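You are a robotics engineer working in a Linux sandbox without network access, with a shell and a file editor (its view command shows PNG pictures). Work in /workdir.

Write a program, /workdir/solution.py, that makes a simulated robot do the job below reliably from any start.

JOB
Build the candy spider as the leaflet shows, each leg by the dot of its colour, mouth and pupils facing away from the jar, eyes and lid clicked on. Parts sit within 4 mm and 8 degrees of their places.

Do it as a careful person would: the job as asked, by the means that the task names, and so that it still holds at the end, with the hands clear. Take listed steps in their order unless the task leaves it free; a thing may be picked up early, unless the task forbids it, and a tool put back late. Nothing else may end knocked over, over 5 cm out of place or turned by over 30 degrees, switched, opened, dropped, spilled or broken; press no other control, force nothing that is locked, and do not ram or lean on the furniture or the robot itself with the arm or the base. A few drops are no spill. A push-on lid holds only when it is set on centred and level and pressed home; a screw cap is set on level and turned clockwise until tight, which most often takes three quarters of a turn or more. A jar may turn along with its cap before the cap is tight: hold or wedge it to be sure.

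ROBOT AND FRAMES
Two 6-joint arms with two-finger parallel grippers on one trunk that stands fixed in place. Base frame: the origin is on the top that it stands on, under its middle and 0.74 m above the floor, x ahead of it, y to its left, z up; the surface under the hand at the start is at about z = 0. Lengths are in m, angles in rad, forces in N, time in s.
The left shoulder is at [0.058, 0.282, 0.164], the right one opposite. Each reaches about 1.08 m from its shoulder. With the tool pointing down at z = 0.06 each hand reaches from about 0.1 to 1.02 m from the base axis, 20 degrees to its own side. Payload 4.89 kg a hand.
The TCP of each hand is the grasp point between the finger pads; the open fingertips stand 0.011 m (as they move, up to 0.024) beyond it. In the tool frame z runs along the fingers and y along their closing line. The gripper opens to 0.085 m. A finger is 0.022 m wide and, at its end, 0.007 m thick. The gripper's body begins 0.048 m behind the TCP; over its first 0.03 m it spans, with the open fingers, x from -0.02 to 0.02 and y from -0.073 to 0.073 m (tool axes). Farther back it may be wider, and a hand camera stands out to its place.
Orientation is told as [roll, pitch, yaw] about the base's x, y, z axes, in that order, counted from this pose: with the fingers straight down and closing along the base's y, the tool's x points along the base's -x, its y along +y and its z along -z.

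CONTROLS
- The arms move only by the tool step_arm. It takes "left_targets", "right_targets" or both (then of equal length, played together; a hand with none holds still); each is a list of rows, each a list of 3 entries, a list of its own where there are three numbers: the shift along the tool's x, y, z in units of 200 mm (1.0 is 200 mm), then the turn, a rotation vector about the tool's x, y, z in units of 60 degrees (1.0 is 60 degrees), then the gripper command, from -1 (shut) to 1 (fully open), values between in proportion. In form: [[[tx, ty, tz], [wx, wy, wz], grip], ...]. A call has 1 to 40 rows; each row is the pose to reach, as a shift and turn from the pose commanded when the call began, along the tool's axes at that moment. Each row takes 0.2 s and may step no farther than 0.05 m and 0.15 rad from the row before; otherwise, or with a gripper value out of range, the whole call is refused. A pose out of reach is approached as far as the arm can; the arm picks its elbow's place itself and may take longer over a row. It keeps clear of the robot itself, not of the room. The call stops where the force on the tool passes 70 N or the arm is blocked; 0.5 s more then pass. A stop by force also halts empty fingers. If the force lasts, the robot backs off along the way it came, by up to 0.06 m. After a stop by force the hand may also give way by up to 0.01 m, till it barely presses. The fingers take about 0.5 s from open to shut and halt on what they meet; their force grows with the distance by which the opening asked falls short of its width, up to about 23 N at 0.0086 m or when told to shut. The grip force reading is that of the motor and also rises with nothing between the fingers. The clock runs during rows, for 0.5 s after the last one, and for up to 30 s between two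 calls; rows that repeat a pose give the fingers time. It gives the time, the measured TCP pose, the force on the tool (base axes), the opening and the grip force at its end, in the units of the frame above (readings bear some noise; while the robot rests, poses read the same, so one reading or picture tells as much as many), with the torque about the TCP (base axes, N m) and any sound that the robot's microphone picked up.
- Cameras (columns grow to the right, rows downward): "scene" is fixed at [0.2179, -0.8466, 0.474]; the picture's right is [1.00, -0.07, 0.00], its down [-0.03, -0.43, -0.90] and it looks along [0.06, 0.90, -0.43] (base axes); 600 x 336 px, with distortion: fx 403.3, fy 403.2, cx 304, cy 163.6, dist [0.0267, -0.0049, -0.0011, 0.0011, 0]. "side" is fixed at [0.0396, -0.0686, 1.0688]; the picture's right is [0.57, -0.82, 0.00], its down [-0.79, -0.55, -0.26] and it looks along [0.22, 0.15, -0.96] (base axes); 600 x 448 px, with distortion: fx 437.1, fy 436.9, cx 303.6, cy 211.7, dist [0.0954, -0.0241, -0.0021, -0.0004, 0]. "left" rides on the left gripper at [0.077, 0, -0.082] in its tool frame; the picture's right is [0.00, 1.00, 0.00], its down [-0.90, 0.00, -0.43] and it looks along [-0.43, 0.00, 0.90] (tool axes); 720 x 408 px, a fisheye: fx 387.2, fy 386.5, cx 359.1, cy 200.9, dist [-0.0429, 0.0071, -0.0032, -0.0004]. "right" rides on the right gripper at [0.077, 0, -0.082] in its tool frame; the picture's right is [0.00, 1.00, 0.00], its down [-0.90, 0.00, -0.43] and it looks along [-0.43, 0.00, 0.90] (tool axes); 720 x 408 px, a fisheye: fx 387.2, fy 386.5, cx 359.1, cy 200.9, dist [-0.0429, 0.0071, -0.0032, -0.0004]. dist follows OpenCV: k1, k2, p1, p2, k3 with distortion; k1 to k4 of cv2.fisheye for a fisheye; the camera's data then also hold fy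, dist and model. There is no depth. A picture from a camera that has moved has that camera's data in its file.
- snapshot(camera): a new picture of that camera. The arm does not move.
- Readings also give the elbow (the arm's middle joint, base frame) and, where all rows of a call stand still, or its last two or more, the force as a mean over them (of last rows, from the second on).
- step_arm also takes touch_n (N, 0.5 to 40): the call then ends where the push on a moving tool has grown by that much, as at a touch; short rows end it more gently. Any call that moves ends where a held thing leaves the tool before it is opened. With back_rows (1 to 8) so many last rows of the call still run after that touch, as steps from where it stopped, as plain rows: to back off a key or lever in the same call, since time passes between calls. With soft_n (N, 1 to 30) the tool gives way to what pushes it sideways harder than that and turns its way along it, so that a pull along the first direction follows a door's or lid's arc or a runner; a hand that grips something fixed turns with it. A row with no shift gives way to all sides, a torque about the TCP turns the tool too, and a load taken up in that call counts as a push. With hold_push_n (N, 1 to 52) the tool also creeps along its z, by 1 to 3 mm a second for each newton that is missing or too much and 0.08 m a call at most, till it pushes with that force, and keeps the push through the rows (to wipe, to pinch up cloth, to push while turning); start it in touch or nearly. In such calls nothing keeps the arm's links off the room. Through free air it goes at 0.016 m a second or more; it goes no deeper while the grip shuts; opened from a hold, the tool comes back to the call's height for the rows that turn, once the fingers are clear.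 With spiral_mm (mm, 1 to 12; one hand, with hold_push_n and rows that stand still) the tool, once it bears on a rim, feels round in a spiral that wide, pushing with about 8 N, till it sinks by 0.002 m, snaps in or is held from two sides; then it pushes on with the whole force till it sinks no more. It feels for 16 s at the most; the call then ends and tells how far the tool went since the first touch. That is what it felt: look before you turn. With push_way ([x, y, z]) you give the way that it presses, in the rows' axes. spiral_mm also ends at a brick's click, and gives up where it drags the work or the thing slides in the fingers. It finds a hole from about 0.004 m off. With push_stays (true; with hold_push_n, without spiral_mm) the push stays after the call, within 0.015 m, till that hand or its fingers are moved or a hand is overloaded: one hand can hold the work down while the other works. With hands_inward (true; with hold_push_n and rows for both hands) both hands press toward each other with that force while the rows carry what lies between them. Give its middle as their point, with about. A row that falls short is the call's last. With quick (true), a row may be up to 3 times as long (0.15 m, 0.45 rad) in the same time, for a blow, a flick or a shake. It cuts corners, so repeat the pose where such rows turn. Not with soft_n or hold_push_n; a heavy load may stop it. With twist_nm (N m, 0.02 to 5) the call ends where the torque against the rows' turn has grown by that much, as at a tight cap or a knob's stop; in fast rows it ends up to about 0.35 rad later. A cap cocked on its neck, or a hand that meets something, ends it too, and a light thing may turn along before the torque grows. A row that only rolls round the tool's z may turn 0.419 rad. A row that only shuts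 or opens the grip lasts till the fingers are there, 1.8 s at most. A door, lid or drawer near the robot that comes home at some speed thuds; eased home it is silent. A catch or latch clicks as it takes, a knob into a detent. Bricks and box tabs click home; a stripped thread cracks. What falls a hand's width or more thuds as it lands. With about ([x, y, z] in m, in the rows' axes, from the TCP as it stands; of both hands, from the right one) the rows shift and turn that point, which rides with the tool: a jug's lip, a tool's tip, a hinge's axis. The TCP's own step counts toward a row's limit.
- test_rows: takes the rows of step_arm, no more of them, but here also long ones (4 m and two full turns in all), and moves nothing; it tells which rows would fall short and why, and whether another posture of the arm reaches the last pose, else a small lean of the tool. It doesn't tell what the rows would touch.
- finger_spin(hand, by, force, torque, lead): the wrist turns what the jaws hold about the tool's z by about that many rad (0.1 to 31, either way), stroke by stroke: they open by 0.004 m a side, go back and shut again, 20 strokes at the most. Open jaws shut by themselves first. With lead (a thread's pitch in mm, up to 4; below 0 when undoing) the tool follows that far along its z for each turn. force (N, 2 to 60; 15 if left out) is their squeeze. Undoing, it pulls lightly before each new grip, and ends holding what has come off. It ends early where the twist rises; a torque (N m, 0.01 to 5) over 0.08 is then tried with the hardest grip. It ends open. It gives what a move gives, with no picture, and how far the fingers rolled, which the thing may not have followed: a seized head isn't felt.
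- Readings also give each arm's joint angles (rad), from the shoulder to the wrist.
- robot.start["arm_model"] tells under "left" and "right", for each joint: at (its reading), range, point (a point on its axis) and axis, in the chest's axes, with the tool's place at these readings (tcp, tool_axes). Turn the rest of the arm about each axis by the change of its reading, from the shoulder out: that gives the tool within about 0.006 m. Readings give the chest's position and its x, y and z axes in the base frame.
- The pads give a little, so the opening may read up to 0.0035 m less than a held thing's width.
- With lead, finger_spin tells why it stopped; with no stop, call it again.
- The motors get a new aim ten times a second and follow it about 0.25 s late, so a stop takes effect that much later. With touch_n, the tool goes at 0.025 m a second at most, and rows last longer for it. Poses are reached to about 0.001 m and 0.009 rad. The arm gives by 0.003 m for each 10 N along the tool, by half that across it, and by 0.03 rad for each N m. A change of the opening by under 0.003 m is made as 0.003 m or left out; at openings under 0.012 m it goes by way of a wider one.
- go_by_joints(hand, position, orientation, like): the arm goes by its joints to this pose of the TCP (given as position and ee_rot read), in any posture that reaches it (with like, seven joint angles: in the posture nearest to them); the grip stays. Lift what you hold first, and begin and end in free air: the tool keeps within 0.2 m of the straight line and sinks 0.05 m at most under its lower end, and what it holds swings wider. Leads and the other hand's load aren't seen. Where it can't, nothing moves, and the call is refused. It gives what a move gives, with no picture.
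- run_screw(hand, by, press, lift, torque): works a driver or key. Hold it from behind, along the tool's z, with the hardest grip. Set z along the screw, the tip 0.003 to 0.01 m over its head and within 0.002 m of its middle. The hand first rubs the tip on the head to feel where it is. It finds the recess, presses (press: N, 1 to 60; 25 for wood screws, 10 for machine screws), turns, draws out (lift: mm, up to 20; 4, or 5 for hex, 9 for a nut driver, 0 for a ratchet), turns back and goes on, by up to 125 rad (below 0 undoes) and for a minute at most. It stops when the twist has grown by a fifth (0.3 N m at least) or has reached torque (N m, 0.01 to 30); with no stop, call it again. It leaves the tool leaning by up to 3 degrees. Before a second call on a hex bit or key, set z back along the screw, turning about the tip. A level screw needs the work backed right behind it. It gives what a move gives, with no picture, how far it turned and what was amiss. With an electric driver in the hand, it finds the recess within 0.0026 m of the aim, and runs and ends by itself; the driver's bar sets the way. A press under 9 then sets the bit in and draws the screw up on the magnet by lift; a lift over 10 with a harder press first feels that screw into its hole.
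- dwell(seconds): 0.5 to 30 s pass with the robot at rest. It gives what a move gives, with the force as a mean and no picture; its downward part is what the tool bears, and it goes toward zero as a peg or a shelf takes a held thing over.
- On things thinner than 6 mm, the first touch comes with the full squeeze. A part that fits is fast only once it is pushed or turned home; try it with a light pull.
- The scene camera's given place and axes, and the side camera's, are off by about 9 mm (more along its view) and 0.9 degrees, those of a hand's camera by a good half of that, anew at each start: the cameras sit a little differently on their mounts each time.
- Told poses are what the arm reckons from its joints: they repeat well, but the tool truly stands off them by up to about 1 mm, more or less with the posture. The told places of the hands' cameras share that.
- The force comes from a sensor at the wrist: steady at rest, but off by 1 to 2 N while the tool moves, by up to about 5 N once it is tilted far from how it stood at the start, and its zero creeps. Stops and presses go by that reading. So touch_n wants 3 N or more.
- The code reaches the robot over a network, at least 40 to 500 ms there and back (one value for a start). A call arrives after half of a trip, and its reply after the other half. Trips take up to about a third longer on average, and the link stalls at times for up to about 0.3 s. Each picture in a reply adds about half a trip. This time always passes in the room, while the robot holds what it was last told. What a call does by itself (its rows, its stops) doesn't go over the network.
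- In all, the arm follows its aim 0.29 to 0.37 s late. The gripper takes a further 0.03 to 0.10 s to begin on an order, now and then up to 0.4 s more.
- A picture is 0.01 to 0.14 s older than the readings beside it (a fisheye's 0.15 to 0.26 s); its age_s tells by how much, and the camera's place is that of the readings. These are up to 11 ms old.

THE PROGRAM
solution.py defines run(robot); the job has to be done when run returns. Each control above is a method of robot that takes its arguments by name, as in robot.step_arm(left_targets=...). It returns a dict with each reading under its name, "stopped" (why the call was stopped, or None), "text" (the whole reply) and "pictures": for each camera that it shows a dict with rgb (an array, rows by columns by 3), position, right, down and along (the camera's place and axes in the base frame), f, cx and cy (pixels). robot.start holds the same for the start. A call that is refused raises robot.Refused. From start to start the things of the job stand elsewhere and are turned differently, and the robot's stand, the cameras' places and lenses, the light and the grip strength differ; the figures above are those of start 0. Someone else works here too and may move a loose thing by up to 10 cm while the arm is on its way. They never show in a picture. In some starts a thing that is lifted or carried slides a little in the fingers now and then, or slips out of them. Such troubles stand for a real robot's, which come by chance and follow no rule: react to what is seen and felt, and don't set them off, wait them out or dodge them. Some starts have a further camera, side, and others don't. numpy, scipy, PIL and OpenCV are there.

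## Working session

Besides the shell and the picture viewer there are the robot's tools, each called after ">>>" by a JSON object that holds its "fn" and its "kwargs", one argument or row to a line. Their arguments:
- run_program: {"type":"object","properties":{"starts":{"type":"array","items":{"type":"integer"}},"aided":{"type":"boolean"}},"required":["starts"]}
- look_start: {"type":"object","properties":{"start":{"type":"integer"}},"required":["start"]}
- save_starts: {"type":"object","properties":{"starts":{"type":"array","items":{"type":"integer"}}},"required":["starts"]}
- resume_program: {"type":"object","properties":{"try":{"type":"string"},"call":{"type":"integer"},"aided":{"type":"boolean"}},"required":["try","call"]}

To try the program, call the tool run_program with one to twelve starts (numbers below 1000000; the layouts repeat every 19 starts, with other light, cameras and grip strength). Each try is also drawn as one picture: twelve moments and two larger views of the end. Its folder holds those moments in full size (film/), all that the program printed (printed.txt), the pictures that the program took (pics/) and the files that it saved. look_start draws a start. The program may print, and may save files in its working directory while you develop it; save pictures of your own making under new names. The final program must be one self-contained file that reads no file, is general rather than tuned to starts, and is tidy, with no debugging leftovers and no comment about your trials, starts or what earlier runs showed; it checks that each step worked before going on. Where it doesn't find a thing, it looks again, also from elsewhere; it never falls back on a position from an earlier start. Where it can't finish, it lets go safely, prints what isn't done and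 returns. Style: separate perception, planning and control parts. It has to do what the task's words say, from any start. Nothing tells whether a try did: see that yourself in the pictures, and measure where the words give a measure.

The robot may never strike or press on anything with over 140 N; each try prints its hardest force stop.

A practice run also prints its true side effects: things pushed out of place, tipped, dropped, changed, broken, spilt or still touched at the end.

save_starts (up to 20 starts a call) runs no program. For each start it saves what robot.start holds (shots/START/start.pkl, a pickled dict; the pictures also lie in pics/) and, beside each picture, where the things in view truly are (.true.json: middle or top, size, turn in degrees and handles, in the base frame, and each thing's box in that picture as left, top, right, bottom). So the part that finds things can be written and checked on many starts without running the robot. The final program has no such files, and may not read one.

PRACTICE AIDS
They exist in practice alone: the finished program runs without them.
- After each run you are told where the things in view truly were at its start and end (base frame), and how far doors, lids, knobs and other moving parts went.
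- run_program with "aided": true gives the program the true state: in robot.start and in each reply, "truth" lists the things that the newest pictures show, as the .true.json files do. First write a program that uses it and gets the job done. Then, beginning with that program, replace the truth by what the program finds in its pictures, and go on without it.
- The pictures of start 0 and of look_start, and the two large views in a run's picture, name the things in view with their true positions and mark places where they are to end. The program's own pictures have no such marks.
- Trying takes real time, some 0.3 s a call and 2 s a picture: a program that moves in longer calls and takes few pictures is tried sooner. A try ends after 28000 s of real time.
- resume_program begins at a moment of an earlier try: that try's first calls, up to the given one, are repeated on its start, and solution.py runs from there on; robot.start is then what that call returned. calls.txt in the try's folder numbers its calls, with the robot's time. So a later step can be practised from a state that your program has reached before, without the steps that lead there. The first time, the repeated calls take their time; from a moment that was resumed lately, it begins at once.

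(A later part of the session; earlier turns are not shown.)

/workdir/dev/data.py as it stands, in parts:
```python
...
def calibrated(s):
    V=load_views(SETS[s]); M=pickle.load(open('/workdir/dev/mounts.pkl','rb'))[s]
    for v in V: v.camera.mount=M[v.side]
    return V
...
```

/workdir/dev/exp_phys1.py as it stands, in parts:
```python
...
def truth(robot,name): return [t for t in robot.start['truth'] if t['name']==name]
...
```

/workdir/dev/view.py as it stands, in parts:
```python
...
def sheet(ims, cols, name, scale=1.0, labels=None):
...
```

```bash
cd /workdir && cat src/4_planning.py src/5_control.py
```

```text
# ----------------------------------------------------------------------------------------------
# Planning
# ----------------------------------------------------------------------------------------------

SIDES = {'left': 1, 'right': -1}
ROLL_LIMIT = 2.98
SELF_GAP = 0.025
LINK_GAP = 0.012
OPEN = 0.085


def chain(*capsules):
    """Balls (x, y, z, radius) along capsules (one end, other end, radius)."""
    balls = []
    for a, b, radius in capsules:
        shares = np.linspace(0, 1, int(norm(b - a) / 0.03) + 2)[:, None]
        balls.append(np.hstack([a + shares * (b - a), np.full_like(shares, radius)]))
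    return np.vstack(balls)


def box_gap(boxes, frame, points):
    """Distance of each point from the nearest of the boxes, which lie in frame."""
    local = apply(inv(frame), points)[:, None]
    outside = np.maximum(boxes[:, 0] - local, local - boxes[:, 1])
    return (norm(np.maximum(outside, 0)) + np.minimum(outside.max(2), 0)).min(1)


def ball_gap(a, b):
    return (norm(a[:, None, :3] - b[:, :3]) - a[:, 3:] - b[:, 3]).min()


POST = chain((np.zeros(3), Z * 1.0, 0.05))


class Posture:
    """Where an arm's links lie for a pose of its tool."""

    def __init__(self, side, tool):
        self.sign, self.pointing = SIDES[side], tool[:3, 2]
        self.shoulder = np.array([0.06, 0.42 * self.sign, 0.164])
        self.wrist = tool[:3, 3] - 0.242 * self.pointing
        out = self.wrist - self.shoulder
        radius = max(np.hypot(out[0], out[1]), 0.134)
        self.ahead = heading(np.arctan2(out[1], out[0]) + self.sign * np.arcsin(0.134 / radius))
        sideways = np.cross(self.pointing, np.cross(Z, self.ahead))
        self.wrist_axis = unit(sideways)
        self.roll = np.arctan2(-tool[:3, 1] @ self.wrist_axis, -tool[:3, 0] @ self.wrist_axis)
        self.knuckle = self.wrist - 0.1 * self.wrist_axis
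        self.span = np.array([self.ahead, Z]) @ (self.knuckle - self.shoulder)
        self.reachable = (radius > 0.15 and 0.168 < norm(self.span) < 0.805 and norm(sideways) > 0.35
                          and self.wrist_axis @ self.ahead > 0.2 and abs(self.roll) < ROLL_LIMIT)

    def axes(self, roll):
        """The tool's axes with the last joint at roll."""
        across = np.cross(self.pointing, self.wrist_axis)
        x = np.sin(roll) * across - np.cos(roll) * self.wrist_axis
        return np.column_stack([x, np.cross(self.pointing, x), self.pointing])

    def balls(self):
        """The arm as balls: its root (foot, shoulder, upper arm), its middle, and its wrist."""
        reach, inward = norm(self.span), self.sign * np.cross(self.ahead, Z)
        rise = np.arctan2(*self.span[::-1]) + np.arccos(np.clip((0.027 + reach ** 2) / (0.85 * reach), -1, 1))
        upper = np.cos(rise) * self.ahead + np.sin(rise) * Z
        top, elbow, joint = self.shoulder, self.shoulder + 0.425 * upper, self.knuckle - 0.127 * inward
        root = chain((top - 0.164 * Z, top + 0.02 * Z, 0.06), (top + 0.038 * inward, top + 0.158 * inward, 0.06),
                     (top + 0.138 * inward, top + 0.138 * inward + 0.4 * upper, 0.05))
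        middle = chain((elbow + 0.027 * inward, elbow + 0.147 * inward, 0.055), (elbow + 0.007 * inward, joint, 0.038),
                       (joint - 0.02 * inward, joint + 0.12 * inward, 0.04))
        wrist = chain((self.knuckle, self.wrist, 0.04),
                      (self.wrist - 0.02 * self.pointing, self.wrist + 0.1 * self.pointing, 0.04))
        return root, middle, wrist


class Planner:
    """Chooses poses and paths that the arms can take without touching anything."""

    def __init__(self, scene, hands):
        self.scene, self.hands = scene, hands

    def room(self, hand, tool, opening, skip=(), load=None, partner=None):
        """The least gap round the gripper (and its load) at tool; negative where the arm can't go.

        partner is (tool, opening) of the other hand, where that is to stand elsewhere than now.
        """
        posture, boxes = Posture(hand.side, tool), gripper_boxes(round(opening / MM))
        if not posture.reachable:
            return -1.0
        other_tool, other_opening = partner or (hand.other.tool, hand.other.width)
        root, middle, wrist = posture.balls
        limbs = np.vstack([middle, wrist])
        other = np.vstack(Posture(hand.other.side, other_tool).balls + (POST,))
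        robot = np.vstack([root, other])
        corners = apply(tool, gripper_model(round(opening / MM)).outline)
        if (min((box_gap(boxes, tool, robot[:, :3]) - robot[:, 3]).min(), ball_gap(limbs, other), ball_gap(wrist, root))
                < SELF_GAP or (limbs[:, 2] - limbs[:, 3]).min() < 2 * LINK_GAP or abs(corners[:, 1]).max() > 0.72):
            return -1.0
        gaps = [0.05, (corners[:, 2] - self.scene.floor(corners, 0.01)).min() + 1.5 * MM]
        cargo = None
        if load is not None:
            cargo = apply(tool @ load.hold, load.thing.kind.model.skin[::4])
            gaps += [(cargo[:, 2] - BOARD_TOP).min(), (norm(cargo[:, None] - robot[:, :3]) - robot[:, 3]).min()]
        solids = self.scene.solids(skip) + [(gripper_model(round(other_opening / MM)), other_tool)]
        for model, frame in solids:
            gaps.append(self.gap_to(model, frame, boxes, tool, limbs, cargo))
        return min(gaps)

    @staticmethod
    def gap_to(model, frame, boxes, tool, limbs, cargo):
        """The least gap between one solid and a gripper, its arm and its cargo."""
        middle, least = apply(frame, model.middle), 0.05
        if box_gap(boxes, tool, middle[None])[0] < model.radius + least:
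            local = inv(frame) @ tool
            near = model.skin[norm(model.skin - apply(local, -0.06 * Z)) < 0.16]
            least = box_gap(boxes, local, near).min(initial=least)
        near = limbs[norm(limbs[:, :3] - middle) < model.radius + 0.1]
        if len(near):
            distances = model.tree.query(apply(inv(frame), near[:, :3]), distance_upper_bound=0.12)[0]
            least = min(least, (distances - near[:, 3]).min() - LINK_GAP)
        if cargo is not None and norm(cargo - middle).min() < model.radius + 0.03:
            least = min(least, model.tree.query(apply(inv(frame), cargo), distance_upper_bound=0.03)[0].min())
        return least

    @staticmethod
    def glide(side, start, end):
        """Poses from start to end: the TCP goes straight and the last joint turns evenly."""
        rolls = Posture(side, start).roll, Posture(side, end).roll
        lean = swing(start[:3, 2], end[:3, 2])
        count = int(max(gap(start, end)[0] / 0.025, (abs(rolls[1] - rolls[0]) + norm(lean)) / 0.12)) + 1
        poses = []
        for share in np.arange(1, count + 1) / count:
            tool = pose(rot(lean * share) @ start[:3, :3], start[:3, 3] + share * (end[:3, 3] - start[:3, 3]))
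            poses.append(pose(Posture(side, tool).axes(rolls[0] + share * (rolls[1] - rolls[0])), tool[:3, 3]))
        return poses

    def route(self, hand, goal):
        """Poses that lead the hand to goal through free air, or None."""
        skip = [hand.load.thing] if hand.load else []
        opening = hand.width if hand.load else hand.opening

        def room(tool):
            return self.room(hand, tool, opening, skip, hand.load)

        ends = [(tool, room(tool)) for tool in (hand.tool, goal)]

        def clear(tool):
            needed = min([0.015] + [spare - 1.5 * MM + 0.1 * gap(tool, end)[0] for end, spare in ends if spare > -0.5])
            return room(tool) >= needed or (ends[0][1] < -0.5 and gap(tool, hand.tool)[0] < 0.03)

        for stops in self.detours(hand, goal):
            if all(map(clear, stops)):
                stops = [hand.tool] + stops + [goal]
                poses = [tool for a, b in zip(stops, stops[1:]) for tool in self.glide(hand.side, a, b)]
                if all(map(clear, poses[::4])) and all(map(clear, poses)):
                    return poses
        return None

    @staticmethod
    def detours(hand, goal):
        """Lists of stops on the way to goal, the plainest first."""
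        start, sign = hand.tool, SIDES[hand.side]
        yield []
        for height in (0.13, 0.18, 0.23, 0.3, 0.36):
            raised = [shifted(tool, Z * (height - tool[2, 3])) for tool in (start, goal) if tool[2, 3] < height]
            if raised:
                yield raised
        rolls = [Posture(hand.side, tool).roll for tool in (start, goal)]
        for lift, x, y, z in itertools.product((0.0, 0.05, 0.1), (0.38, 0.3, 0.48), (0.15, 0.35, 0.0), (0.2, 0.3)):
            hub = pose(DOWN, (x, y * sign, z))
            hubs = [pose(Posture(hand.side, hub).axes(roll), hub[:3, 3]) for roll in rolls]
            yield [shifted(start, lift * Z)] + hubs + [shifted(goal, lift * Z)]

    def view_pose(self, hand, target, direction, distance):
        """A tool pose from which the camera looks at target from direction, or None."""
        place = target + direction * distance
        facing = rot(swing(-Z, -direction)) @ DOWN
        now = Posture(hand.side, hand.tool).roll
        tools = [pose(facing @ rot(Z * roll) @ rot(-0.08 * X), place) @ inv(hand.camera.mount) for roll in circle(12)]
        tools.sort(key=lambda tool: abs(Posture(hand.side, tool).roll - now) + 3 * (1 + tool[2, 2]))
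        for tool in tools:
            if self.room(hand, tool, hand.opening) > 0.018 and self.sight_free(hand, tool, place, target):
                return tool
        return None

    def viewpoints(self, hand, target, distance, tilts=(0.75, 0.45), first=None):
        """Yield tool poses that show target, each from a direction far from those before."""
        left = [heading(azimuth, tilt) for tilt in tilts for azimuth in circle(12)] + [heading(0, 0.05)]
        first = unit(apply(hand.tool, hand.camera.mount[:3, 3]) - target) if first is None else first
        left.sort(key=lambda direction: direction @ first)
        used = []
        while left:
            direction = left.pop()
            tools = (self.view_pose(hand, target, direction, distance * scale) for scale in (1.0, 1.25, 1.6))
            tool = next((tool for tool in tools if tool is not None), None)
            if tool is not None:
                yield tool
                used.append(direction)
                left.sort(key=lambda direction: -max(used @ direction))

    def overview_poses(self, hand):
        """Tool poses from which the camera looks down on the hand's half of the table."""
        sign = SIDES[hand.side]
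        level = rot(swing(DOWN @ hand.camera.mount[:3, 2], -Z)) @ DOWN
        return [pose(level, (x, y * sign, 0.32)) for x, y in ((0.52, 0.42), (0.5, 0.14), (0.24, 0.1), (0.33, 0.42))]

    def calibration_poses(self, hand, target):
        """Tool poses that show target at many places in the picture and from many sides."""
        poses = []
        for x, y, distance, yaw, lean in ((0, 0.11, 0.24, 0, -0.15), (0, -0.11, 0.24, 0, -0.15), (0.04, 0, 0.17, 0, -0.15),
                                          (-0.03, 0, 0.27, 0, 0.2), (0.04, 0, 0.2, 1.57, 0.25), (-0.04, 0, 0.2, 1.57, -0.25),
                                          (0.04, 0, 0.2, -1.57, 0.25), (-0.04, 0, 0.2, -1.57, -0.25)):
            axes = rot(Z * yaw) @ rot(-Y * lean) @ DOWN
            eye = pose(axes) @ NOMINAL_MOUNT
            poses.append(pose(axes, target + (x, y, 0) - eye[:3, 2] * distance - eye[:3, 3]))
        return [tool for tool in poses if self.room(hand, tool, hand.opening) > 0.015]

    def sight_free(self, hand, tool, place, target):
        balls = np.vstack([Posture(hand.side, tool).balls[0], *Posture(hand.other.side, hand.other.tool).balls])
        return ball_gap(chain((place, target, 0.015)), balls) > 0

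    def parking(self, hand):
        return pose(DOWN, (0.36, 0.47 * SIDES[hand.side], 0.33))


# ----------------------------------------------------------------------------------------------
# Control
# ----------------------------------------------------------------------------------------------


class Setback(Exception):
    """A step didn't go as planned; it may be tried again."""


class Dropped(Setback):
    """The part left the fingers."""


@dataclass(eq=False)
class Load:
    """A held part, its grip, and its pose in the tool frame."""
    thing: Thing
    grip: Grip
    hold: np.ndarray


class Hand:
    """One arm with its gripper and camera."""

    def __init__(self, robot, side):
        self.robot, self.side = robot, side
        self.camera, self.other, self.load = Camera(), None, None
        self.clicks = 0
        self.read(robot.start)
        self.opening = min(self.width, OPEN)

    def read(self, reply):
        axes = Rotation.from_euler('xyz', reply[self.side + '_ee_rot']).as_matrix() @ DOWN
        self.tool = pose(axes, reply[self.side + '_position'])
        self.width = max(reply[self.side + '_grip_width'], 0.0)
        self.force = np.array(reply[self.side + '_ft_force'])
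        if self.load:
            self.load.thing.pose = self.tool @ self.load.hold

    def send(self, poses, **options):
        """One call of step_arm; true if it ended early."""
        rows = []
        for tool in poses:
            step = inv(self.tool) @ tool
            rows.append([(step[:3, 3] / 0.2).tolist(), (rotvec(step[:3, :3]) / (np.pi / 3)).tolist(),
                         float(2 * self.opening / OPEN - 1)])
        reply = self.robot.step_arm(**{self.side + '_targets': rows}, **options)
        self.read(reply)
        self.other.read(reply)
        self.clicks += any('snap' in line or 'click' in line for line in reply['text'].splitlines() if 'heard' in line)
        if self.load and self.width < self.load.grip.width / 2:
            name, self.load = self.load.thing.kind.name, None
            raise Dropped(f'the {name} left the fingers')
        if 'out of reach' in reply['text']:
            raise Setback(f'the {self.side} hand fell short of its aim')
        return reply['stopped'] is not None

    def follow(self, poses, stride=0.045, **options):
        """Move through poses; true if a touch ended the move."""
        fine, last = [], self.tool
        for tool in poses:
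            distance, angle = gap(last, tool)
            count = int(max(distance / stride, angle / 0.135)) + 1
            turn = rotvec(last[:3, :3].T @ tool[:3, :3])
            fine += [pose(last[:3, :3] @ rot(turn * share), last[:3, 3] + share * (tool[:3, 3] - last[:3, 3]))
                     for share in np.arange(1, count + 1) / count]
            last = tool
        while fine:
            count = next((i for i, tool in enumerate(fine[:39]) if gap(self.tool, tool)[1] > 2.8), 39)
            batch, fine = fine[:count], fine[count:]
            if self.send(batch + batch[-1:], **options):
                if 'touch_n' not in options:
                    raise Setback(f'the {self.side} hand was stopped on its way')
                return True
            if fine and (gap(self.tool, fine[0])[0] > 0.049 or gap(self.tool, fine[0])[1] > 0.149):
                return self.follow(fine, stride, **options)
        return False

    def set_opening(self, opening):
        self.opening = min(opening, OPEN)
        self.send([self.tool] * 2)

    def look(self):
        picture = self.robot.snapshot(camera=self.side)['pictures'][self.side]
        grippers = [(gripper_model(round(hand.width / MM)), hand.tool) for hand in (self, self.other)]
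        return View(picture, self.camera, self.tool, grippers)
```

```bash
cd /workdir && cat dev/data.py dev/collect.py dev/t_cal.py
```

```text
import glob,pickle,sys; sys.path.insert(0,'/workdir/dev')
from spider import *
from view import sheet,grid,gam
np.set_printoptions(linewidth=200,suppress=True,precision=4)
SETS={int(d.split('start')[1]):d for d in sorted(glob.glob('/workdir/runs/01[23]_start*'))}
def load_views(path):
    cams={'left':Camera(),'right':Camera()}; out=[]
    for e in pickle.load(open(path+'/log.pkl','rb')):
        if 'pic' not in e: continue
        pic=dict(e['pic']); pic['rgb']=cv2.imdecode(pic['rgb'],1)
        v=View(pic,cams[e['side']],e['tool'],[(gripper_model(round(w/MM)),T) for T,w in ((e['tool'],e['width']),e['other'])])
        v.tag,v.side,v.truth,v.entry=e['tag'],e['side'],e['truth'],e; out.append(v)
    balance_colours([v for v in out if v.tag=="over"])
    return out
KINDS={'spider body':BODY,'globe jar':JAR,'cobweb lid':LID,'spider head':HEAD,'googly eye':EYE,'short spider leg':LEGS[ORANGE],'long spider leg':LEGS[PURPLE]}
def truth_things(V):
    seen={}
    for v in V:
        for t in v.truth:
            if t['name'] in KINDS: seen[(t['name'],round(t['centre'][0],2),round(t['centre'][1],2))]=t
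    out=[]
    for t in seen.values():
        k=KINDS[t['name']]; A=rot(Z*np.radians(t['yaw']+(90 if k is BODY else 0 if 'leg' in k.name else -90)))
        th=Thing(k,pose(A,np.array(t['centre'])-A@k.model.middle)); th.t=t; out.append(th)
    return out
def calibrated(s):
    V=load_views(SETS[s]); M=pickle.load(open('/workdir/dev/mounts.pkl','rb'))[s]
    for v in V: v.camera.mount=M[v.side]
    return V
def overlay(v,model,T,r=None,size=300,solids=()):
    c=v.project(apply(T,model.middle)); r=r or int(1.15*model.radius*387/norm(v.pose[:3,3]-apply(T,model.middle))); k=size/(2*r)
    M=np.array([[k,0,(r-c[0])*k],[0,k,(r-c[1])*k]]); im=cv2.warpAffine(gam(v.rgb,0.8),M,(size,size),flags=cv2.INTER_CUBIC)
    o=Outline(v,model,T,solids,3); off,tr=o.match(np.zeros(len(o.points)),1.0)
    for p,t in zip(o.pixels@M[:,:2].T+M[:,2],tr): cv2.circle(im,tuple(p.round().astype(int)),1,(0,255,0) if t>0.4 else (255,0,0),-1)
    return im
import pickle
LOG=[]
KINDS={'spider body':BODY,'globe jar':JAR,'cobweb lid':LID,'spider head':HEAD,'googly eye':EYE,'short spider leg':LEGS[ORANGE],'long spider leg':LEGS[PURPLE]}
def run(robot):
    try: collect(robot)
    finally: pickle.dump(LOG,open('log.pkl','wb'))
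def collect(robot):
    L,R=Hand(robot,'left'),Hand(robot,'right'); L.other,R.other=R,L
    scene=Scene(); P=Planner(scene,[L,R]); seen={}
    def look(h,tag):
        r=robot.snapshot(camera=h.side); pic=dict(r['pictures'][h.side]); pic['rgb']=cv2.imencode('.png',pic['rgb'])[1]
        LOG.append(dict(tag=tag,pic=pic,side=h.side,tool=h.tool,width=h.width,other=(h.other.tool,h.other.width),truth=r['truth']))
        for t in r['truth']:
            if t['name'] in KINDS: seen[(t['name'],round(t['centre'][0],2),round(t['centre'][1],2))]=t
    def go(h,T):
        path=P.route(h,T)
        if path is None: print('no route',h.side,T[:3,3].round(3)); return False
        try: h.follow(path)
        except Setback as e: print(e,T[:3,3].round(3)); return False
        return True
    go(R,P.parking(R))
    for h in (L,R):
        for T in P.overview_poses(h):
            if go(h,T): look(h,'over')
        go(h,P.parking(h))
    for t in seen.values():
        k=KINDS[t['name']]; yaw=np.radians(t['yaw']+(90 if k is BODY else 0 if 'leg' in k.name else -90)); A=rot(Z*yaw)
        scene.things.append(Thing(k,pose(A,np.array(t['centre'])-A@k.model.middle)))
    print(len(scene.things),'things')
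    body=[t for t in scene.things if t.kind is BODY][0]; scene.board=shifted(body.pose,-Z*body.pose[2,3])
    for h in (L,R):
        for T in P.calibration_poses(h,body.pose[:3,3]):
            if go(h,T): look(h,'cal')
        legs=[t for t in scene.things if 'leg' in t.kind.name and t.middle[1]*SIDES[h.side]>body.middle[1]*SIDES[h.side]]
        for t in [t for t in scene.things if t.kind in ((HEAD,EYE) if h is L else (JAR,LID))]+legs[:1]:
            n=0
            for T in P.viewpoints(h,t.middle,0.125+1.1*t.kind.model.radius):
                if go(h,T): look(h,(t.kind.name,tuple(t.middle.round(3)))); n+=1
                if n==(3 if 'leg' in t.kind.name or t.kind is LID else 4): break
            if n<3: print('few views',t.kind.name,n)
        go(h,P.parking(h))
from data import *; import time
M={}
for s,d in SETS.items():
    V=load_views(d); b=[t for t in truth_things(V) if t.kind is BODY][0]; M[s]={}
    for side in SIDES:
        c=[v for v in V if v.tag=='cal' and v.side==side]; t=time.time()
        B=calibrate(c[0].camera,c,shifted(b.pose,[0.008,-0.005,0])); cam=c[0].camera; M[s][side]=cam.mount; D=inv(NOMINAL_MOUNT)@cam.mount
        print(s,side,len(c),None if B is None else ((B[:3,3]*1000).round(2),np.degrees(np.arctan2(B[1,0],B[0,0])).round(2),len(cam.misses),cam.misses.std().round(2)),(D[:3,3]*1000).round(1),round(time.time()-t,1))
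pickle.dump(M,open('/workdir/dev/mounts.pkl','wb'))
```

View /workdir/start0/pics/000_side.png

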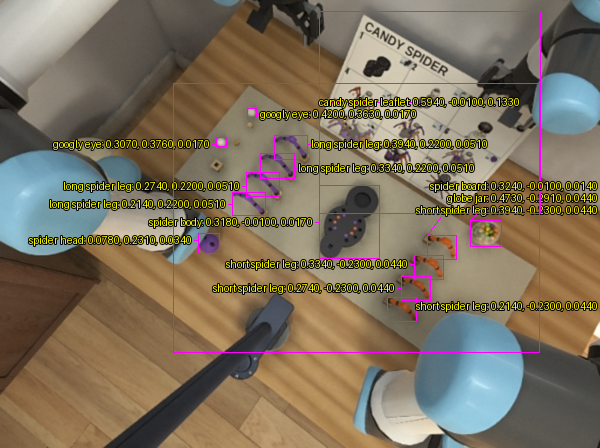

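View /workdir/start0/pics/000_scene.png

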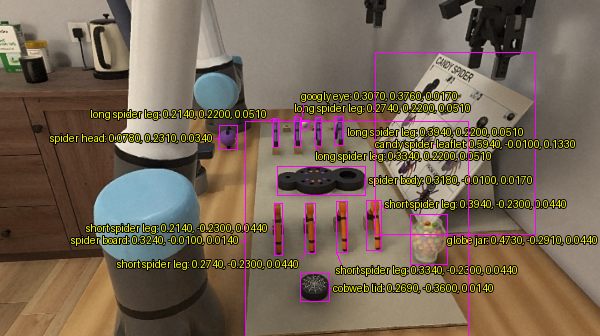

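```bash
cd /workdir && cat dev/view.py layouts.txt | head -150; cat > /tmp/a.py <<'E'
from data import *
V=calibrated(14)
print([ (v.side,v.tag) for v in V])
sheet([v.rgb for v in V if v.tag=='over'],2,'ov') if False else None
import inspect; print(inspect.signature(sheet),inspect.signature(grid))
print(V[0].truth[:3])
E
./py /tmp/a.py
```

```text
import numpy as np, cv2, pickle
def sheet(ims, cols, name, scale=1.0, labels=None):
    out=[]
    for i,im in enumerate(ims):
        im=np.ascontiguousarray(im[:,:,::-1]) if im.ndim==3 else cv2.cvtColor(im,cv2.COLOR_GRAY2BGR)
        if scale!=1: im=cv2.resize(im,None,fx=scale,fy=scale,interpolation=cv2.INTER_AREA if scale<1 else cv2.INTER_CUBIC)
        cv2.putText(im,str(labels[i]) if labels else str(i),(4,16),0,0.55,(0,255,0),1,cv2.LINE_AA)
        out.append(im)
    h=max(i.shape[0] for i in out); w=max(i.shape[1] for i in out)
    out=[np.pad(i,((0,h-i.shape[0]),(0,w-i.shape[1]),(0,0))) for i in out]
    while len(out)%cols: out.append(np.zeros_like(out[0]))
    cv2.imwrite('/workdir/v/'+name+'.png',np.vstack([np.hstack(out[r:r+cols]) for r in range(0,len(out),cols)]))
def load(p): return pickle.load(open(p,'rb'))
def grid(im,res,step=0.005,cx=0,cy=0):
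    im=im.copy(); h,w=im.shape[:2]; ov=im.copy()
    for k in range(-60,61):
        x=int(round((w-1)/2+(k*step-cx)/res)); y=int(round((h-1)/2-(k*step-cy)/res)); col=(0,255,255) if k%2==0 else (0,120,255)
        cv2.line(ov,(x,0),(x,h),col,1); cv2.line(ov,(0,y),(w,y),col,1)
    im=cv2.addWeighted(im,0.8,ov,0.2,0)
    for k in range(-60,61,2):
        x=int(round((w-1)/2+(k*step-cx)/res)); y=int(round((h-1)/2-(k*step-cy)/res))
        cv2.putText(im,str(int(round(k*step*1000))),(x-8,h-4),0,0.4,(255,0,0),1); cv2.putText(im,str(int(round(k*step*1000))),(2,y+4),0,0.4,(255,0,0),1)
    return im
def gam(im,g=0.7): return (255*(im/255.)**g).astype(np.uint8)
== 0 ['scene', 'right', 'left', 'side'] [0.4866, 0.2792, 0.3381] [0.5934, -0.1492, 0.306] [0.0, 0.0, 0.0] [0.0, 0.0, 0.0] [0.0002, 0.0, 0.164] [ 0.2179 -0.8466  0.474 ]
    candy spider leaflet [0.594, -0.01, 0.133] [0.42, 0.193, 0.265] -90.0 0 [0.0, 0.265] 
    cobweb lid [0.269, -0.36, 0.014] [0.046, 0.046, 0.015] -90.0 0 [0.006, 0.021] 
    globe jar [0.473, -0.291, 0.044] [0.058, 0.058, 0.076] 74.0 0 [0.006, 0.082] 
    googly eye [0.307, 0.376, 0.017] [0.022, 0.022, 0.022] 139.0 0 [0.006, 0.028] 
    googly eye [0.42, 0.363, 0.017] [0.022, 0.022, 0.022] 137.0 0 [0.006, 0.028] 
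    long spider leg [0.214, 0.22, 0.051] [0.104, 0.014, 0.092] 90.0 0 [0.004, 0.097] 
    long spider leg [0.274, 0.22, 0.051] [0.104, 0.014, 0.092] 90.0 0 [0.004, 0.097] 
    long spider leg [0.334, 0.22, 0.051] [0.104, 0.014, 0.092] 90.0 0 [0.004, 0.097] 
    long spider leg [0.394, 0.22, 0.051] [0.104, 0.014, 0.092] 90.0 0 [0.004, 0.097] 
    short spider leg [0.214, -0.23, 0.044] [0.084, 0.014, 0.079] -90.0 0 [0.004, 0.084] 
    short spider leg [0.274, -0.23, 0.044] [0.084, 0.014, 0.079] -90.0 0 [0.004, 0.084] 
    short spider leg [0.334, -0.23, 0.044] [0.084, 0.014, 0.079] -90.0 0 [0.004, 0.084] 
    short spider leg [0.394, -0.23, 0.044] [0.084, 0.014, 0.079] -90.0 0 [0.004, 0.084] 
    spider board [0.324, -0.01, 0.014] [0.86, 0.32, 0.028] -90.0 0 [0.0, 0.028] 
    spider body [0.318, -0.01, 0.017] [0.102, 0.207, 0.022] -90.0 0 [0.006, 0.028] 
    spider head [0.078, 0.231, 0.034] [0.048, 0.048, 0.068] 85.0 0 [0.0, 0.068] 
== 1 ['scene', 'right', 'left', 'side'] [0.5598, 0.2805, 0.3416] [0.6527, -0.1987, 0.2639] [0.0, 0.0, 0.0] [0.002, 0.002, 0.002] [0.0, 0.0001, 0.1642] [0.0996 0.8681 0.3538]
    candy spider leaflet [0.644, -0.01, 0.133] [0.42, 0.193, 0.265] -90.0 0 [0.0, 0.265] 
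    cobweb lid [0.338, -0.415, 0.014] [0.046, 0.046, 0.015] 50.0 0 [0.006, 0.021] 
    globe jar [0.514, -0.291, 0.044] [0.058, 0.058, 0.076] 14.0 0 [0.006, 0.082] 
    googly eye [0.39, 0.412, 0.017] [0.022, 0.022, 0.022] 73.0 0 [0.006, 0.028] 
    googly eye [0.531, 0.327, 0.017] [0.022, 0.022, 0.022] 179.0 0 [0.006, 0.028] 
    long spider leg [0.264, 0.22, 0.051] [0.104, 0.014, 0.092] 90.0 0 [0.004, 0.097] 
    long spider leg [0.324, 0.22, 0.051] [0.104, 0.014, 0.092] 90.0 0 [0.004, 0.097] 
    long spider leg [0.384, 0.22, 0.051] [0.104, 0.014, 0.092] 90.0 0 [0.004, 0.097] 
    long spider leg [0.444, 0.22, 0.051] [0.104, 0.014, 0.092] 90.0 0 [0.004, 0.097] 
    short spider leg [0.264, -0.23, 0.044] [0.084, 0.014, 0.079] -90.0 0 [0.004, 0.084] 
    short spider leg [0.324, -0.23, 0.044] [0.084, 0.014, 0.079] -90.0 0 [0.004, 0.084] 
    short spider leg [0.384, -0.23, 0.044] [0.084, 0.014, 0.079] -90.0 0 [0.004, 0.084] 
    short spider leg [0.444, -0.23, 0.044] [0.084, 0.014, 0.079] -90.0 0 [0.004, 0.084] 
    spider board [0.374, -0.01, 0.014] [0.86, 0.32, 0.028] -90.0 0 [0.0, 0.028] 
    spider body [0.368, -0.01, 0.017] [0.102, 0.207, 0.022] -90.0 0 [0.006, 0.028] 
    spider head [0.222, 0.32, 0.04] [0.048, 0.048, 0.068] 91.0 0 [0.006, 0.074] 
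== 2 ['scene', 'right', 'left', 'side'] [0.5462, 0.1278, 0.3601] [0.5958, -0.4331, 0.3603] [0.0, 0.0, 0.0] [0.0, 0.0, 0.0] [-0.0, 0.0002, 0.1639] [0.4673 0.7056 0.5516]
    candy spider leaflet [0.594, -0.11, 0.133] [0.42, 0.193, 0.265] -90.0 0 [0.0, 0.265] 
    cobweb lid [0.242, -0.446, 0.014] [0.046, 0.046, 0.015] -143.0 0 [0.006, 0.021] 
    globe jar [0.395, -0.496, 0.044] [0.058, 0.058, 0.076] 125.0 0 [0.006, 0.082] 
    googly eye [0.352, 0.208, 0.017] [0.022, 0.022, 0.022] -130.0 0 [0.006, 0.028] 
    googly eye [0.482, 0.159, 0.017] [0.022, 0.022, 0.022] 65.0 0 [0.006, 0.028] 
    long spider leg [0.214, 0.12, 0.051] [0.104, 0.014, 0.092] 90.0 0 [0.004, 0.097] 
    long spider leg [0.274, 0.12, 0.051] [0.104, 0.014, 0.092] 90.0 0 [0.004, 0.097] 
    long spider leg [0.334, 0.12, 0.051] [0.104, 0.014, 0.092] 90.0 0 [0.004, 0.097] 
    long spider leg [0.394, 0.12, 0.051] [0.104, 0.014, 0.092] 90.0 0 [0.004, 0.097] 
    short spider leg [0.214, -0.33, 0.044] [0.084, 0.014, 0.079] -90.0 0 [0.004, 0.084] 
    short spider leg [0.274, -0.33, 0.044] [0.084, 0.014, 0.079] -90.0 0 [0.004, 0.084] 
    short spider leg [0.334, -0.33, 0.044] [0.084, 0.014, 0.079] -90.0 0 [0.004, 0.084] 
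    short spider leg [0.394, -0.33, 0.044] [0.084, 0.014, 0.079] -90.0 0 [0.004, 0.084] 
    spider body [0.318, -0.11, 0.017] [0.102, 0.207, 0.022] -90.0 0 [0.006, 0.028] 
    spider head [0.277, 0.256, 0.04] [0.048, 0.048, 0.068] -80.0 0 [0.006, 0.074] 
== 3 ['scene', 'right', 'left', 'side'] [0.5221, 0.2045, 0.2534] [0.5041, -0.2461, 0.3387] [0.0, 0.0, 0.0] [0.0, 0.0, 0.0] [-0.0001, 0.0001, 0.164] [0.0478 0.7783 0.5569]
    candy spider leaflet [0.594, -0.06, 0.133] [0.42, 0.193, 0.265] -90.0 0 [0.0, 0.265] 
    cobweb lid [0.265, -0.436, 0.014] [0.046, 0.046, 0.015] 14.0 0 [0.006, 0.021] 
    globe jar [0.415, -0.442, 0.044] [0.058, 0.058, 0.076] -108.0 0 [0.006, 0.082] 
    googly eye [0.344, 0.342, 0.017] [0.022, 0.022, 0.022] 132.0 0 [0.006, 0.028] 
    googly eye [0.457, 0.323, 0.017] [0.022, 0.022, 0.022] -97.0 0 [0.006, 0.028] 
    long spider leg [0.214, 0.17, 0.051] [0.104, 0.014, 0.092] 90.0 0 [0.004, 0.097] 
    long spider leg [0.274, 0.17, 0.051] [0.104, 0.014, 0.092] 90.0 0 [0.004, 0.097] 
    long spider leg [0.334, 0.17, 0.051] [0.104, 0.014, 0.092] 90.0 0 [0.004, 0.097] 
    long spider leg [0.394, 0.17, 0.051] [0.104, 0.014, 0.092] 90.0 0 [0.004, 0.097] 
    short spider leg [0.214, -0.28, 0.044] [0.084, 0.014, 0.079] -90.0 0 [0.004, 0.084] 
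    short spider leg [0.274, -0.28, 0.044] [0.084, 0.014, 0.079] -90.0 0 [0.004, 0.084] 
    short spider leg [0.334, -0.28, 0.044] [0.084, 0.014, 0.079] -90.0 0 [0.004, 0.084] 
    short spider leg [0.394, -0.28, 0.044] [0.084, 0.014, 0.079] -90.0 0 [0.004, 0.084] 
    spider board [0.324, -0.06, 0.014] [0.86, 0.32, 0.028] -90.0 0 [0.0, 0.028] 
    spider body [0.318, -0.06, 0.017] [0.102, 0.207, 0.022] -90.0 0 [0.006, 0.028] 
    spider head [0.153, 0.25, 0.034] [0.048, 0.048, 0.068] -41.0 0 [0.0, 0.068] 
== 4 ['scene', 'right', 'left', 'side'] [0.5711, 0.2479, 0.255] [0.5844, -0.2314, 0.2969] [0.0, 0.0, 0.0] [0.0, 0.0, 0.0] [0.0001, 0.0001, 0.1641] [0.0551 0.7981 0.4323]
    candy spider leaflet [0.644, -0.06, 0.133] [0.42, 0.193, 0.265] -90.0 0 [0.0, 0.265] 
    cobweb lid [0.298, -0.391, 0.014] [0.046, 0.046, 0.015] 50.0 0 [0.006, 0.021] 
    globe jar [0.461, -0.44, 0.044] [0.058, 0.058, 0.076] 28.0 0 [0.006, 0.082] 
    googly eye [0.367, 0.313, 0.017] [0.022, 0.022, 0.022] 47.0 0 [0.006, 0.028] 
    googly eye [0.507, 0.348, 0.017] [0.022, 0.022, 0.022] 90.0 0 [0.006, 0.028] 
    long spider leg [0.264, 0.17, 0.051] [0.104, 0.014, 0.092] 90.0 0 [0.004, 0.097] 
    long spider leg [0.324, 0.17, 0.051] [0.104, 0.014, 0.092] 90.0 0 [0.004, 0.097] 
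    long spider leg [0.384, 0.17, 0.051] [0.104, 0.014, 0.092] 90.0 0 [0.004, 0.097] 
    long spider leg [0.444, 0.17, 0.051] [0.104, 0.014, 0.092] 90.0 0 [0.004, 0.097] 
    short spider leg [0.264, -0.28, 0.044] [0.084, 0.014, 0.079] -90.0 0 [0.004, 0.084] 
    short spider leg [0.324, -0.28, 0.044] [0.084, 0.014, 0.079] -90.0 0 [0.004, 0.084] 
    short spider leg [0.384, -0.28, 0.044] [0.084, 0.014, 0.079] -90.0 0 [0.004, 0.084] 
    short spider leg [0.444, -0.28, 0.044] [0.084, 0.014, 0.079] -90.0 0 [0.004, 0.084] 
    spider board [0.374, -0.06, 0.014] [0.86, 0.32, 0.028] -90.0 0 [0.0, 0.028] 
    spider body [0.368, -0.06, 0.017] [0.102, 0.207, 0.022] -90.0 0 [0.006, 0.028] 
    spider head [0.232, 0.293, 0.029] [0.048, 0.048, 0.068] -100.0 103 [-0.003, 0.061] 
== 5 ['scene', 'right', 'left', 'side'] [0.5313, 0.1803, 0.3592] [0.5259, -0.1948, 0.3099] [0.0, 0.0, 0.0] [0.002, 0.0, 0.0] [-0.0001, 0.0001, 0.164] [-0.037  -0.8907  0.5153]
    candy spider leaflet [0.594, -0.06, 0.133] [0.42, 0.193, 0.265] -90.0 0 [0.0, 0.265] 
    cobweb lid [0.286, -0.484, 0.014] [0.046, 0.046, 0.015] -9.0 0 [0.006, 0.021] 
    globe jar [0.445, -0.439, 0.044] [0.058, 0.058, 0.076] -103.0 0 [0.006, 0.082] 
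    googly eye [0.305, 0.306, 0.017] [0.022, 0.022, 0.022] -117.0 0 [0.006, 0.028] 
    googly eye [0.387, 0.363, 0.017] [0.022, 0.022, 0.022] 51.0 0 [0.006, 0.028] 
    long spider leg [0.214, 0.17, 0.051] [0.104, 0.014, 0.092] 90.0 0 [0.004, 0.097] 
    long spider leg [0.274, 0.17, 0.051] [0.104, 0.014, 0.092] 90.0 0 [0.004, 0.097] 
    long spider leg [0.334, 0.17, 0.051] [0.104, 0.014, 0.092] 90.0 0 [0.004, 0.097] 
    long spider leg [0.394, 0.17, 0.051] [0.104, 0.014, 0.092] 90.0 0 [0.004, 0.097] 
    short spider leg [0.214, -0.28, 0.044] [0.084, 0.014, 0.079] -90.0 0 [0.004, 0.084] 
    short spider leg [0.274, -0.28, 0.044] [0.084, 0.014, 0.079] -90.0 0 [0.004, 0.084] 
    short spider leg [0.334, -0.28, 0.044] [0.084, 0.014, 0.079] -90.0 0 [0.004, 0.084] 
    short spider leg [0.394, -0.28, 0.044] [0.084, 0.014, 0.079] -90.0 0 [0.004, 0.084] 
    spider board [0.324, -0.06, 0.014] [0.86, 0.32, 0.028] -90.0 0 [0.0, 0.028] 
    spider body [0.318, -0.06, 0.017] [0.102, 0.207, 0.022] -90.0 0 [0.006, 0.028] 
    spider head [0.202, 0.322, 0.04] [0.048, 0.048, 0.068] -100.0 0 [0.006, 0.074] 
== 6 ['scene', 'right', 'left', 'side'] [0.5059, 0.243, 0.28] [0.5787, -0.1875, 0.2504] [0.0, 0.0, 0.0] [0.0, 0.0, 0.0] [0.0, -0.0001, 0.164] [0.049  0.8276 0.4776]
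    candy spider leaflet [0.644, -0.01, 0.133] [0.42, 0.193, 0.265] -90.0 0 [0.0, 0.265] 
    cobweb lid [0.329, -0.419, 0.014] [0.046, 0.046, 0.015] -177.0 0 [0.006, 0.021] 
    globe jar [0.518, -0.314, 0.044] [0.058, 0.058, 0.076] 123.0 0 [0.006, 0.082] 
    googly eye [0.384, 0.32, 0.017] [0.022, 0.022, 0.022] -134.0 0 [0.006, 0.028] 
    googly eye [0.498, 0.249, 0.017] [0.022, 0.022, 0.022] -107.0 0 [0.006, 0.028] 
    long spider leg [0.264, 0.22, 0.051] [0.104, 0.014, 0.092] 90.0 0 [0.004, 0.097] 
    long spider leg [0.324, 0.22, 0.051] [0.104, 0.014, 0.092] 90.0 0 [0.004, 0.097] 
    long spider leg [0.384, 0.22, 0.051] [0.104, 0.014, 0.092] 90.0 0 [0.004, 0.097] 
    long spider leg [0.444, 0.22, 0.051] [0.104, 0.014, 0.092] 90.0 0 [0.004, 0.097] 
    short spider leg [0.264, -0.23, 0.044] [0.084, 0.014, 0.079] -90.0 0 [0.004, 0.084] 
    short spider leg [0.324, -0.23, 0.044] [0.084, 0.014, 0.079] -90.0 0 [0.004, 0.084] 
    short spider leg [0.384, -0.23, 0.044] [0.084, 0.014, 0.079] -90.0 0 [0.004, 0.084] 
    short spider leg [0.444, -0.23, 0.044] [0.084, 0.014, 0.079] -90.0 0 [0.004, 0.084] 
    spider board [0.374, -0.01, 0.014] [0.86, 0.32, 0.028] -90.0 0 [0.0, 0.028] 
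    spider body [0.368, -0.01, 0.017] [0.102, 0.207, 0.022] -90.0 0 [0.006, 0.028] 
    spider head [0.203, 0.344, 0.034] [0.048, 0.048, 0.068] -54.0 0 [0.0, 0.068] 
== 7 ['scene', 'right', 'left', 'side'] [0.5828, 0.3777, 0.3488] [0.5959, -0.1562, 0.3215] [0.0, 0.0, 0.0] [0.0, 0.002, -0.002] [0.0001, 0.0001, 0.1639] [-0.0794 -0.8252  0.5538]
    candy spider leaflet [0.644, -0.01, 0.133] [0.42, 0.193, 0.265] -90.0 0 [0.0, 0.265] 
    cobweb lid [0.306, -0.429, 0.014] [0.046, 0.046, 0.015] 55.0 0 [0.006, 0.021] 
    globe jar [0.504, -0.349, 0.044] [0.058, 0.058, 0.076] 130.0 0 [0.006, 0.082] 
    googly eye [0.396, 0.412, 0.017] [0.022, 0.022, 0.022] -23.0 0 [0.006, 0.028] 
    googly eye [0.491, 0.328, 0.017] [0.022, 0.022, 0.022] 132.0 0 [0.006, 0.028] 
    long spider leg [0.264, 0.22, 0.051] [0.104, 0.014, 0.092] 90.0 0 [0.004, 0.097] 
    long spider leg [0.324, 0.22, 0.051] [0.104, 0.014, 0.092] 90.0 0 [0.004, 0.097] 
[('left', 'over'), ('left', 'over'), ('left', 'over'), ('left', 'over'), ('right', 'over'), ('right', 'over'), ('right', 'over'), ('right', 'over'), ('left', 'cal'), ('left', 'cal'), ('left', 'cal'), ('left', 'cal'), ('left', 'cal'), ('left', 'cal'), ('left', 'cal'), ('left', ('head', (np.float64(0.153), np.float64(0.248), np.float64(0.034)))), ('left', ('head', (np.float64(0.153), np.float64(0.248), np.float64(0.034)))), ('left', ('head', (np.float64(0.153), np.float64(0.248), np.float64(0.034)))), ('left', ('head', (np.float64(0.153), np.float64(0.248), np.float64(0.034)))), ('left', ('eye', (np.float64(0.328), np.float64(0.418), np.float64(0.011)))), ('left', ('eye', (np.float64(0.328), np.float64(0.418), np.float64(0.011)))), ('left', ('eye', (np.float64(0.328), np.float64(0.418), np.float64(0.011)))), ('left', ('eye', (np.float64(0.328), np.float64(0.418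), np.float64(0.011)))), ('left', ('eye', (np.float64(0.45), np.float64(0.285), np.float64(0.017)))), ('left', ('eye', (np.float64(0.45), np.float64(0.285), np.float64(0.017)))), ('left', ('eye', (np.float64(0.45), np.float64(0.285), np.float64(0.017)))), ('left', ('eye', (np.float64(0.45), np.float64(0.285), np.float64(0.017)))), ('left', ('purple leg', (np.float64(0.214), np.float64(0.17), np.float64(0.051)))), ('left', ('purple leg', (np.float64(0.214), np.float64(0.17), np.float64(0.051)))), ('left', ('purple leg', (np.float64(0.214), np.float64(0.17), np.float64(0.051)))), ('right', 'cal'), ('right', 'cal'), ('right', 'cal'), ('right', 'cal'), ('right', 'cal'), ('right', 'cal'), ('right', 'cal'), ('right', 'cal'), ('right', ('jar', (np.float64(0.446), np.float64(-0.434), np.float64(0.044)))), ('right', ('jar', (np.float64(0.446), np.float64(-0.434), np.float64(0.044)))), ('right', ('jar', (np.float64(0.446), np.float64(-0.434), np.float64(0.044)))), ('right', ('jar', (np.float64(0.446), np.float64(-0.434), np.float64(0.044)))), ('right', ('lid', (np.float64(0.281), np.float64(-0.418), np.float64(0.014)))), ('right', ('lid', (np.float64(0.281), np.float64(-0.418), np.float64(0.014)))), ('right', ('lid', (np.float64(0.281), np.float64(-0.418), np.float64(0.014)))), ('right', ('orange leg', (np.float64(0.214), np.float64(-0.28), np.float64(0.044)))), ('right', ('orange leg', (np.float64(0.214), np.float64(-0.28), np.float64(0.044)))), ('right', ('orange leg', (np.float64(0.214), np.float64(-0.28), np.float64(0.044))))]
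(ims, cols, name, scale=1.0, labels=None) (im, res, step=0.005, cx=0, cy=0)
[{'name': 'spider body', 'centre': [0.318, -0.06, 0.017], 'size': [0.102, 0.207, 0.022], 'yaw': -90.0, 'tilt': 0, 'foot_top_z': [0.006, 0.028]}, {'name': 'long spider leg', 'centre': [0.214, 0.17, 0.051], 'size': [0.104, 0.014, 0.092], 'yaw': 90.0, 'tilt': 0, 'foot_top_z': [0.004, 0.097]}, {'name': 'short spider leg', 'centre': [0.214, -0.28, 0.044], 'size': [0.084, 0.014, 0.079], 'yaw': -90.0, 'tilt': 0, 'foot_top_z': [0.004, 0.084]}]
```

```bash
cd /workdir && cat > /tmp/a.py <<'E'
from data import *
V=calibrated(14)
sheet([v.rgb for v in V if v.tag=='over'],2,'ov',0.9)
E
./py /tmp/a.py; grep -E "eye|head|lid|jar|==" layouts.txt | awk '/==/{printf "\n%s ",$2; next}{printf "%s %s%s t%s | ", $2,$3,$4,$10}'
```

```text
0 lid [0.269,-0.36, t0 | jar [0.473,-0.291, t0 | eye [0.307,0.376, t0 | eye [0.42,0.363, t0 | head [0.078,0.231, t0 | 
1 lid [0.338,-0.415, t0 | jar [0.514,-0.291, t0 | eye [0.39,0.412, t0 | eye [0.531,0.327, t0 | head [0.222,0.32, t0 | 
2 lid [0.242,-0.446, t0 | jar [0.395,-0.496, t0 | eye [0.352,0.208, t0 | eye [0.482,0.159, t0 | head [0.277,0.256, t0 | 
3 lid [0.265,-0.436, t0 | jar [0.415,-0.442, t0 | eye [0.344,0.342, t0 | eye [0.457,0.323, t0 | head [0.153,0.25, t0 | 
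4 lid [0.298,-0.391, t0 | jar [0.461,-0.44, t0 | eye [0.367,0.313, t0 | eye [0.507,0.348, t0 | head [0.232,0.293, t103 | 
5 lid [0.286,-0.484, t0 | jar [0.445,-0.439, t0 | eye [0.305,0.306, t0 | eye [0.387,0.363, t0 | head [0.202,0.322, t0 | 
6 lid [0.329,-0.419, t0 | jar [0.518,-0.314, t0 | eye [0.384,0.32, t0 | eye [0.498,0.249, t0 | head [0.203,0.344, t0 | 
7 lid [0.306,-0.429, t0 | jar [0.504,-0.349, t0 | eye [0.396,0.412, t0 | eye [0.491,0.328, t0 | head [0.223,0.354, t0 | 
8 lid [0.284,-0.345, t0 | jar [0.483,-0.412, t0 | eye [0.412,0.416, t0 | eye [0.493,0.477, t77 | head [0.225,0.395, t0 | 
9 lid [0.291,-0.344, t0 | jar [0.467,-0.364, t0 | eye [0.417,0.313, t0 | eye [0.502,0.251, t0 | head [0.245,0.356, t0 | 
10 lid [0.25,-0.419, t0 | jar [0.378,-0.377, t0 | eye [0.301,0.304, t0 | eye [0.438,0.333, t0 | head [0.229,0.268, t0 | 
11 lid [0.265,-0.382, t0 | jar [0.308,-0.557, t73 | eye [0.325,0.325, t0 | eye [0.408,0.328, t0 | head [0.183,0.32, t0 | 
12 lid [0.275,-0.481, t0 | jar [0.431,-0.509, t0 | eye [0.332,0.206, t0 | eye [0.37,0.26, t0 | head [0.097,0.155, t0 | 
13 lid [0.288,-0.495, t0 | jar [0.487,-0.487, t0 | eye [0.387,0.225, t0 | eye [0.444,0.382, t77 | head [0.222,0.243, t0 | 
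14 lid [0.281,-0.418, t0 | jar [0.446,-0.434, t0 | eye [0.328,0.418, t168 | eye [0.45,0.285, t0 | head [0.153,0.248, t0 | 
15 lid [0.301,-0.445, t14 | jar [0.448,-0.382, t0 | eye [0.355,0.298, t0 | eye [0.511,0.27, t0 | head [0.175,0.281, t0 | 
16 lid [0.26,-0.314, t0 | jar [0.448,-0.248, t0 | eye [0.301,0.431, t0 | eye [0.405,0.393, t0 | head [0.056,0.231, t0 | 
17 lid [0.329,-0.384, t0 | jar [0.452,-0.382, t0 | eye [0.401,0.327, t0 | eye [0.458,0.277, t0 | head [0.283,0.353, t0 | 
18 lid [0.32,-0.272, t0 | jar [0.436,-0.389, t0 | eye [0.426,0.354, t0 | eye [0.488,0.319, t0 | head [0.136,0.287, t0 | 
```

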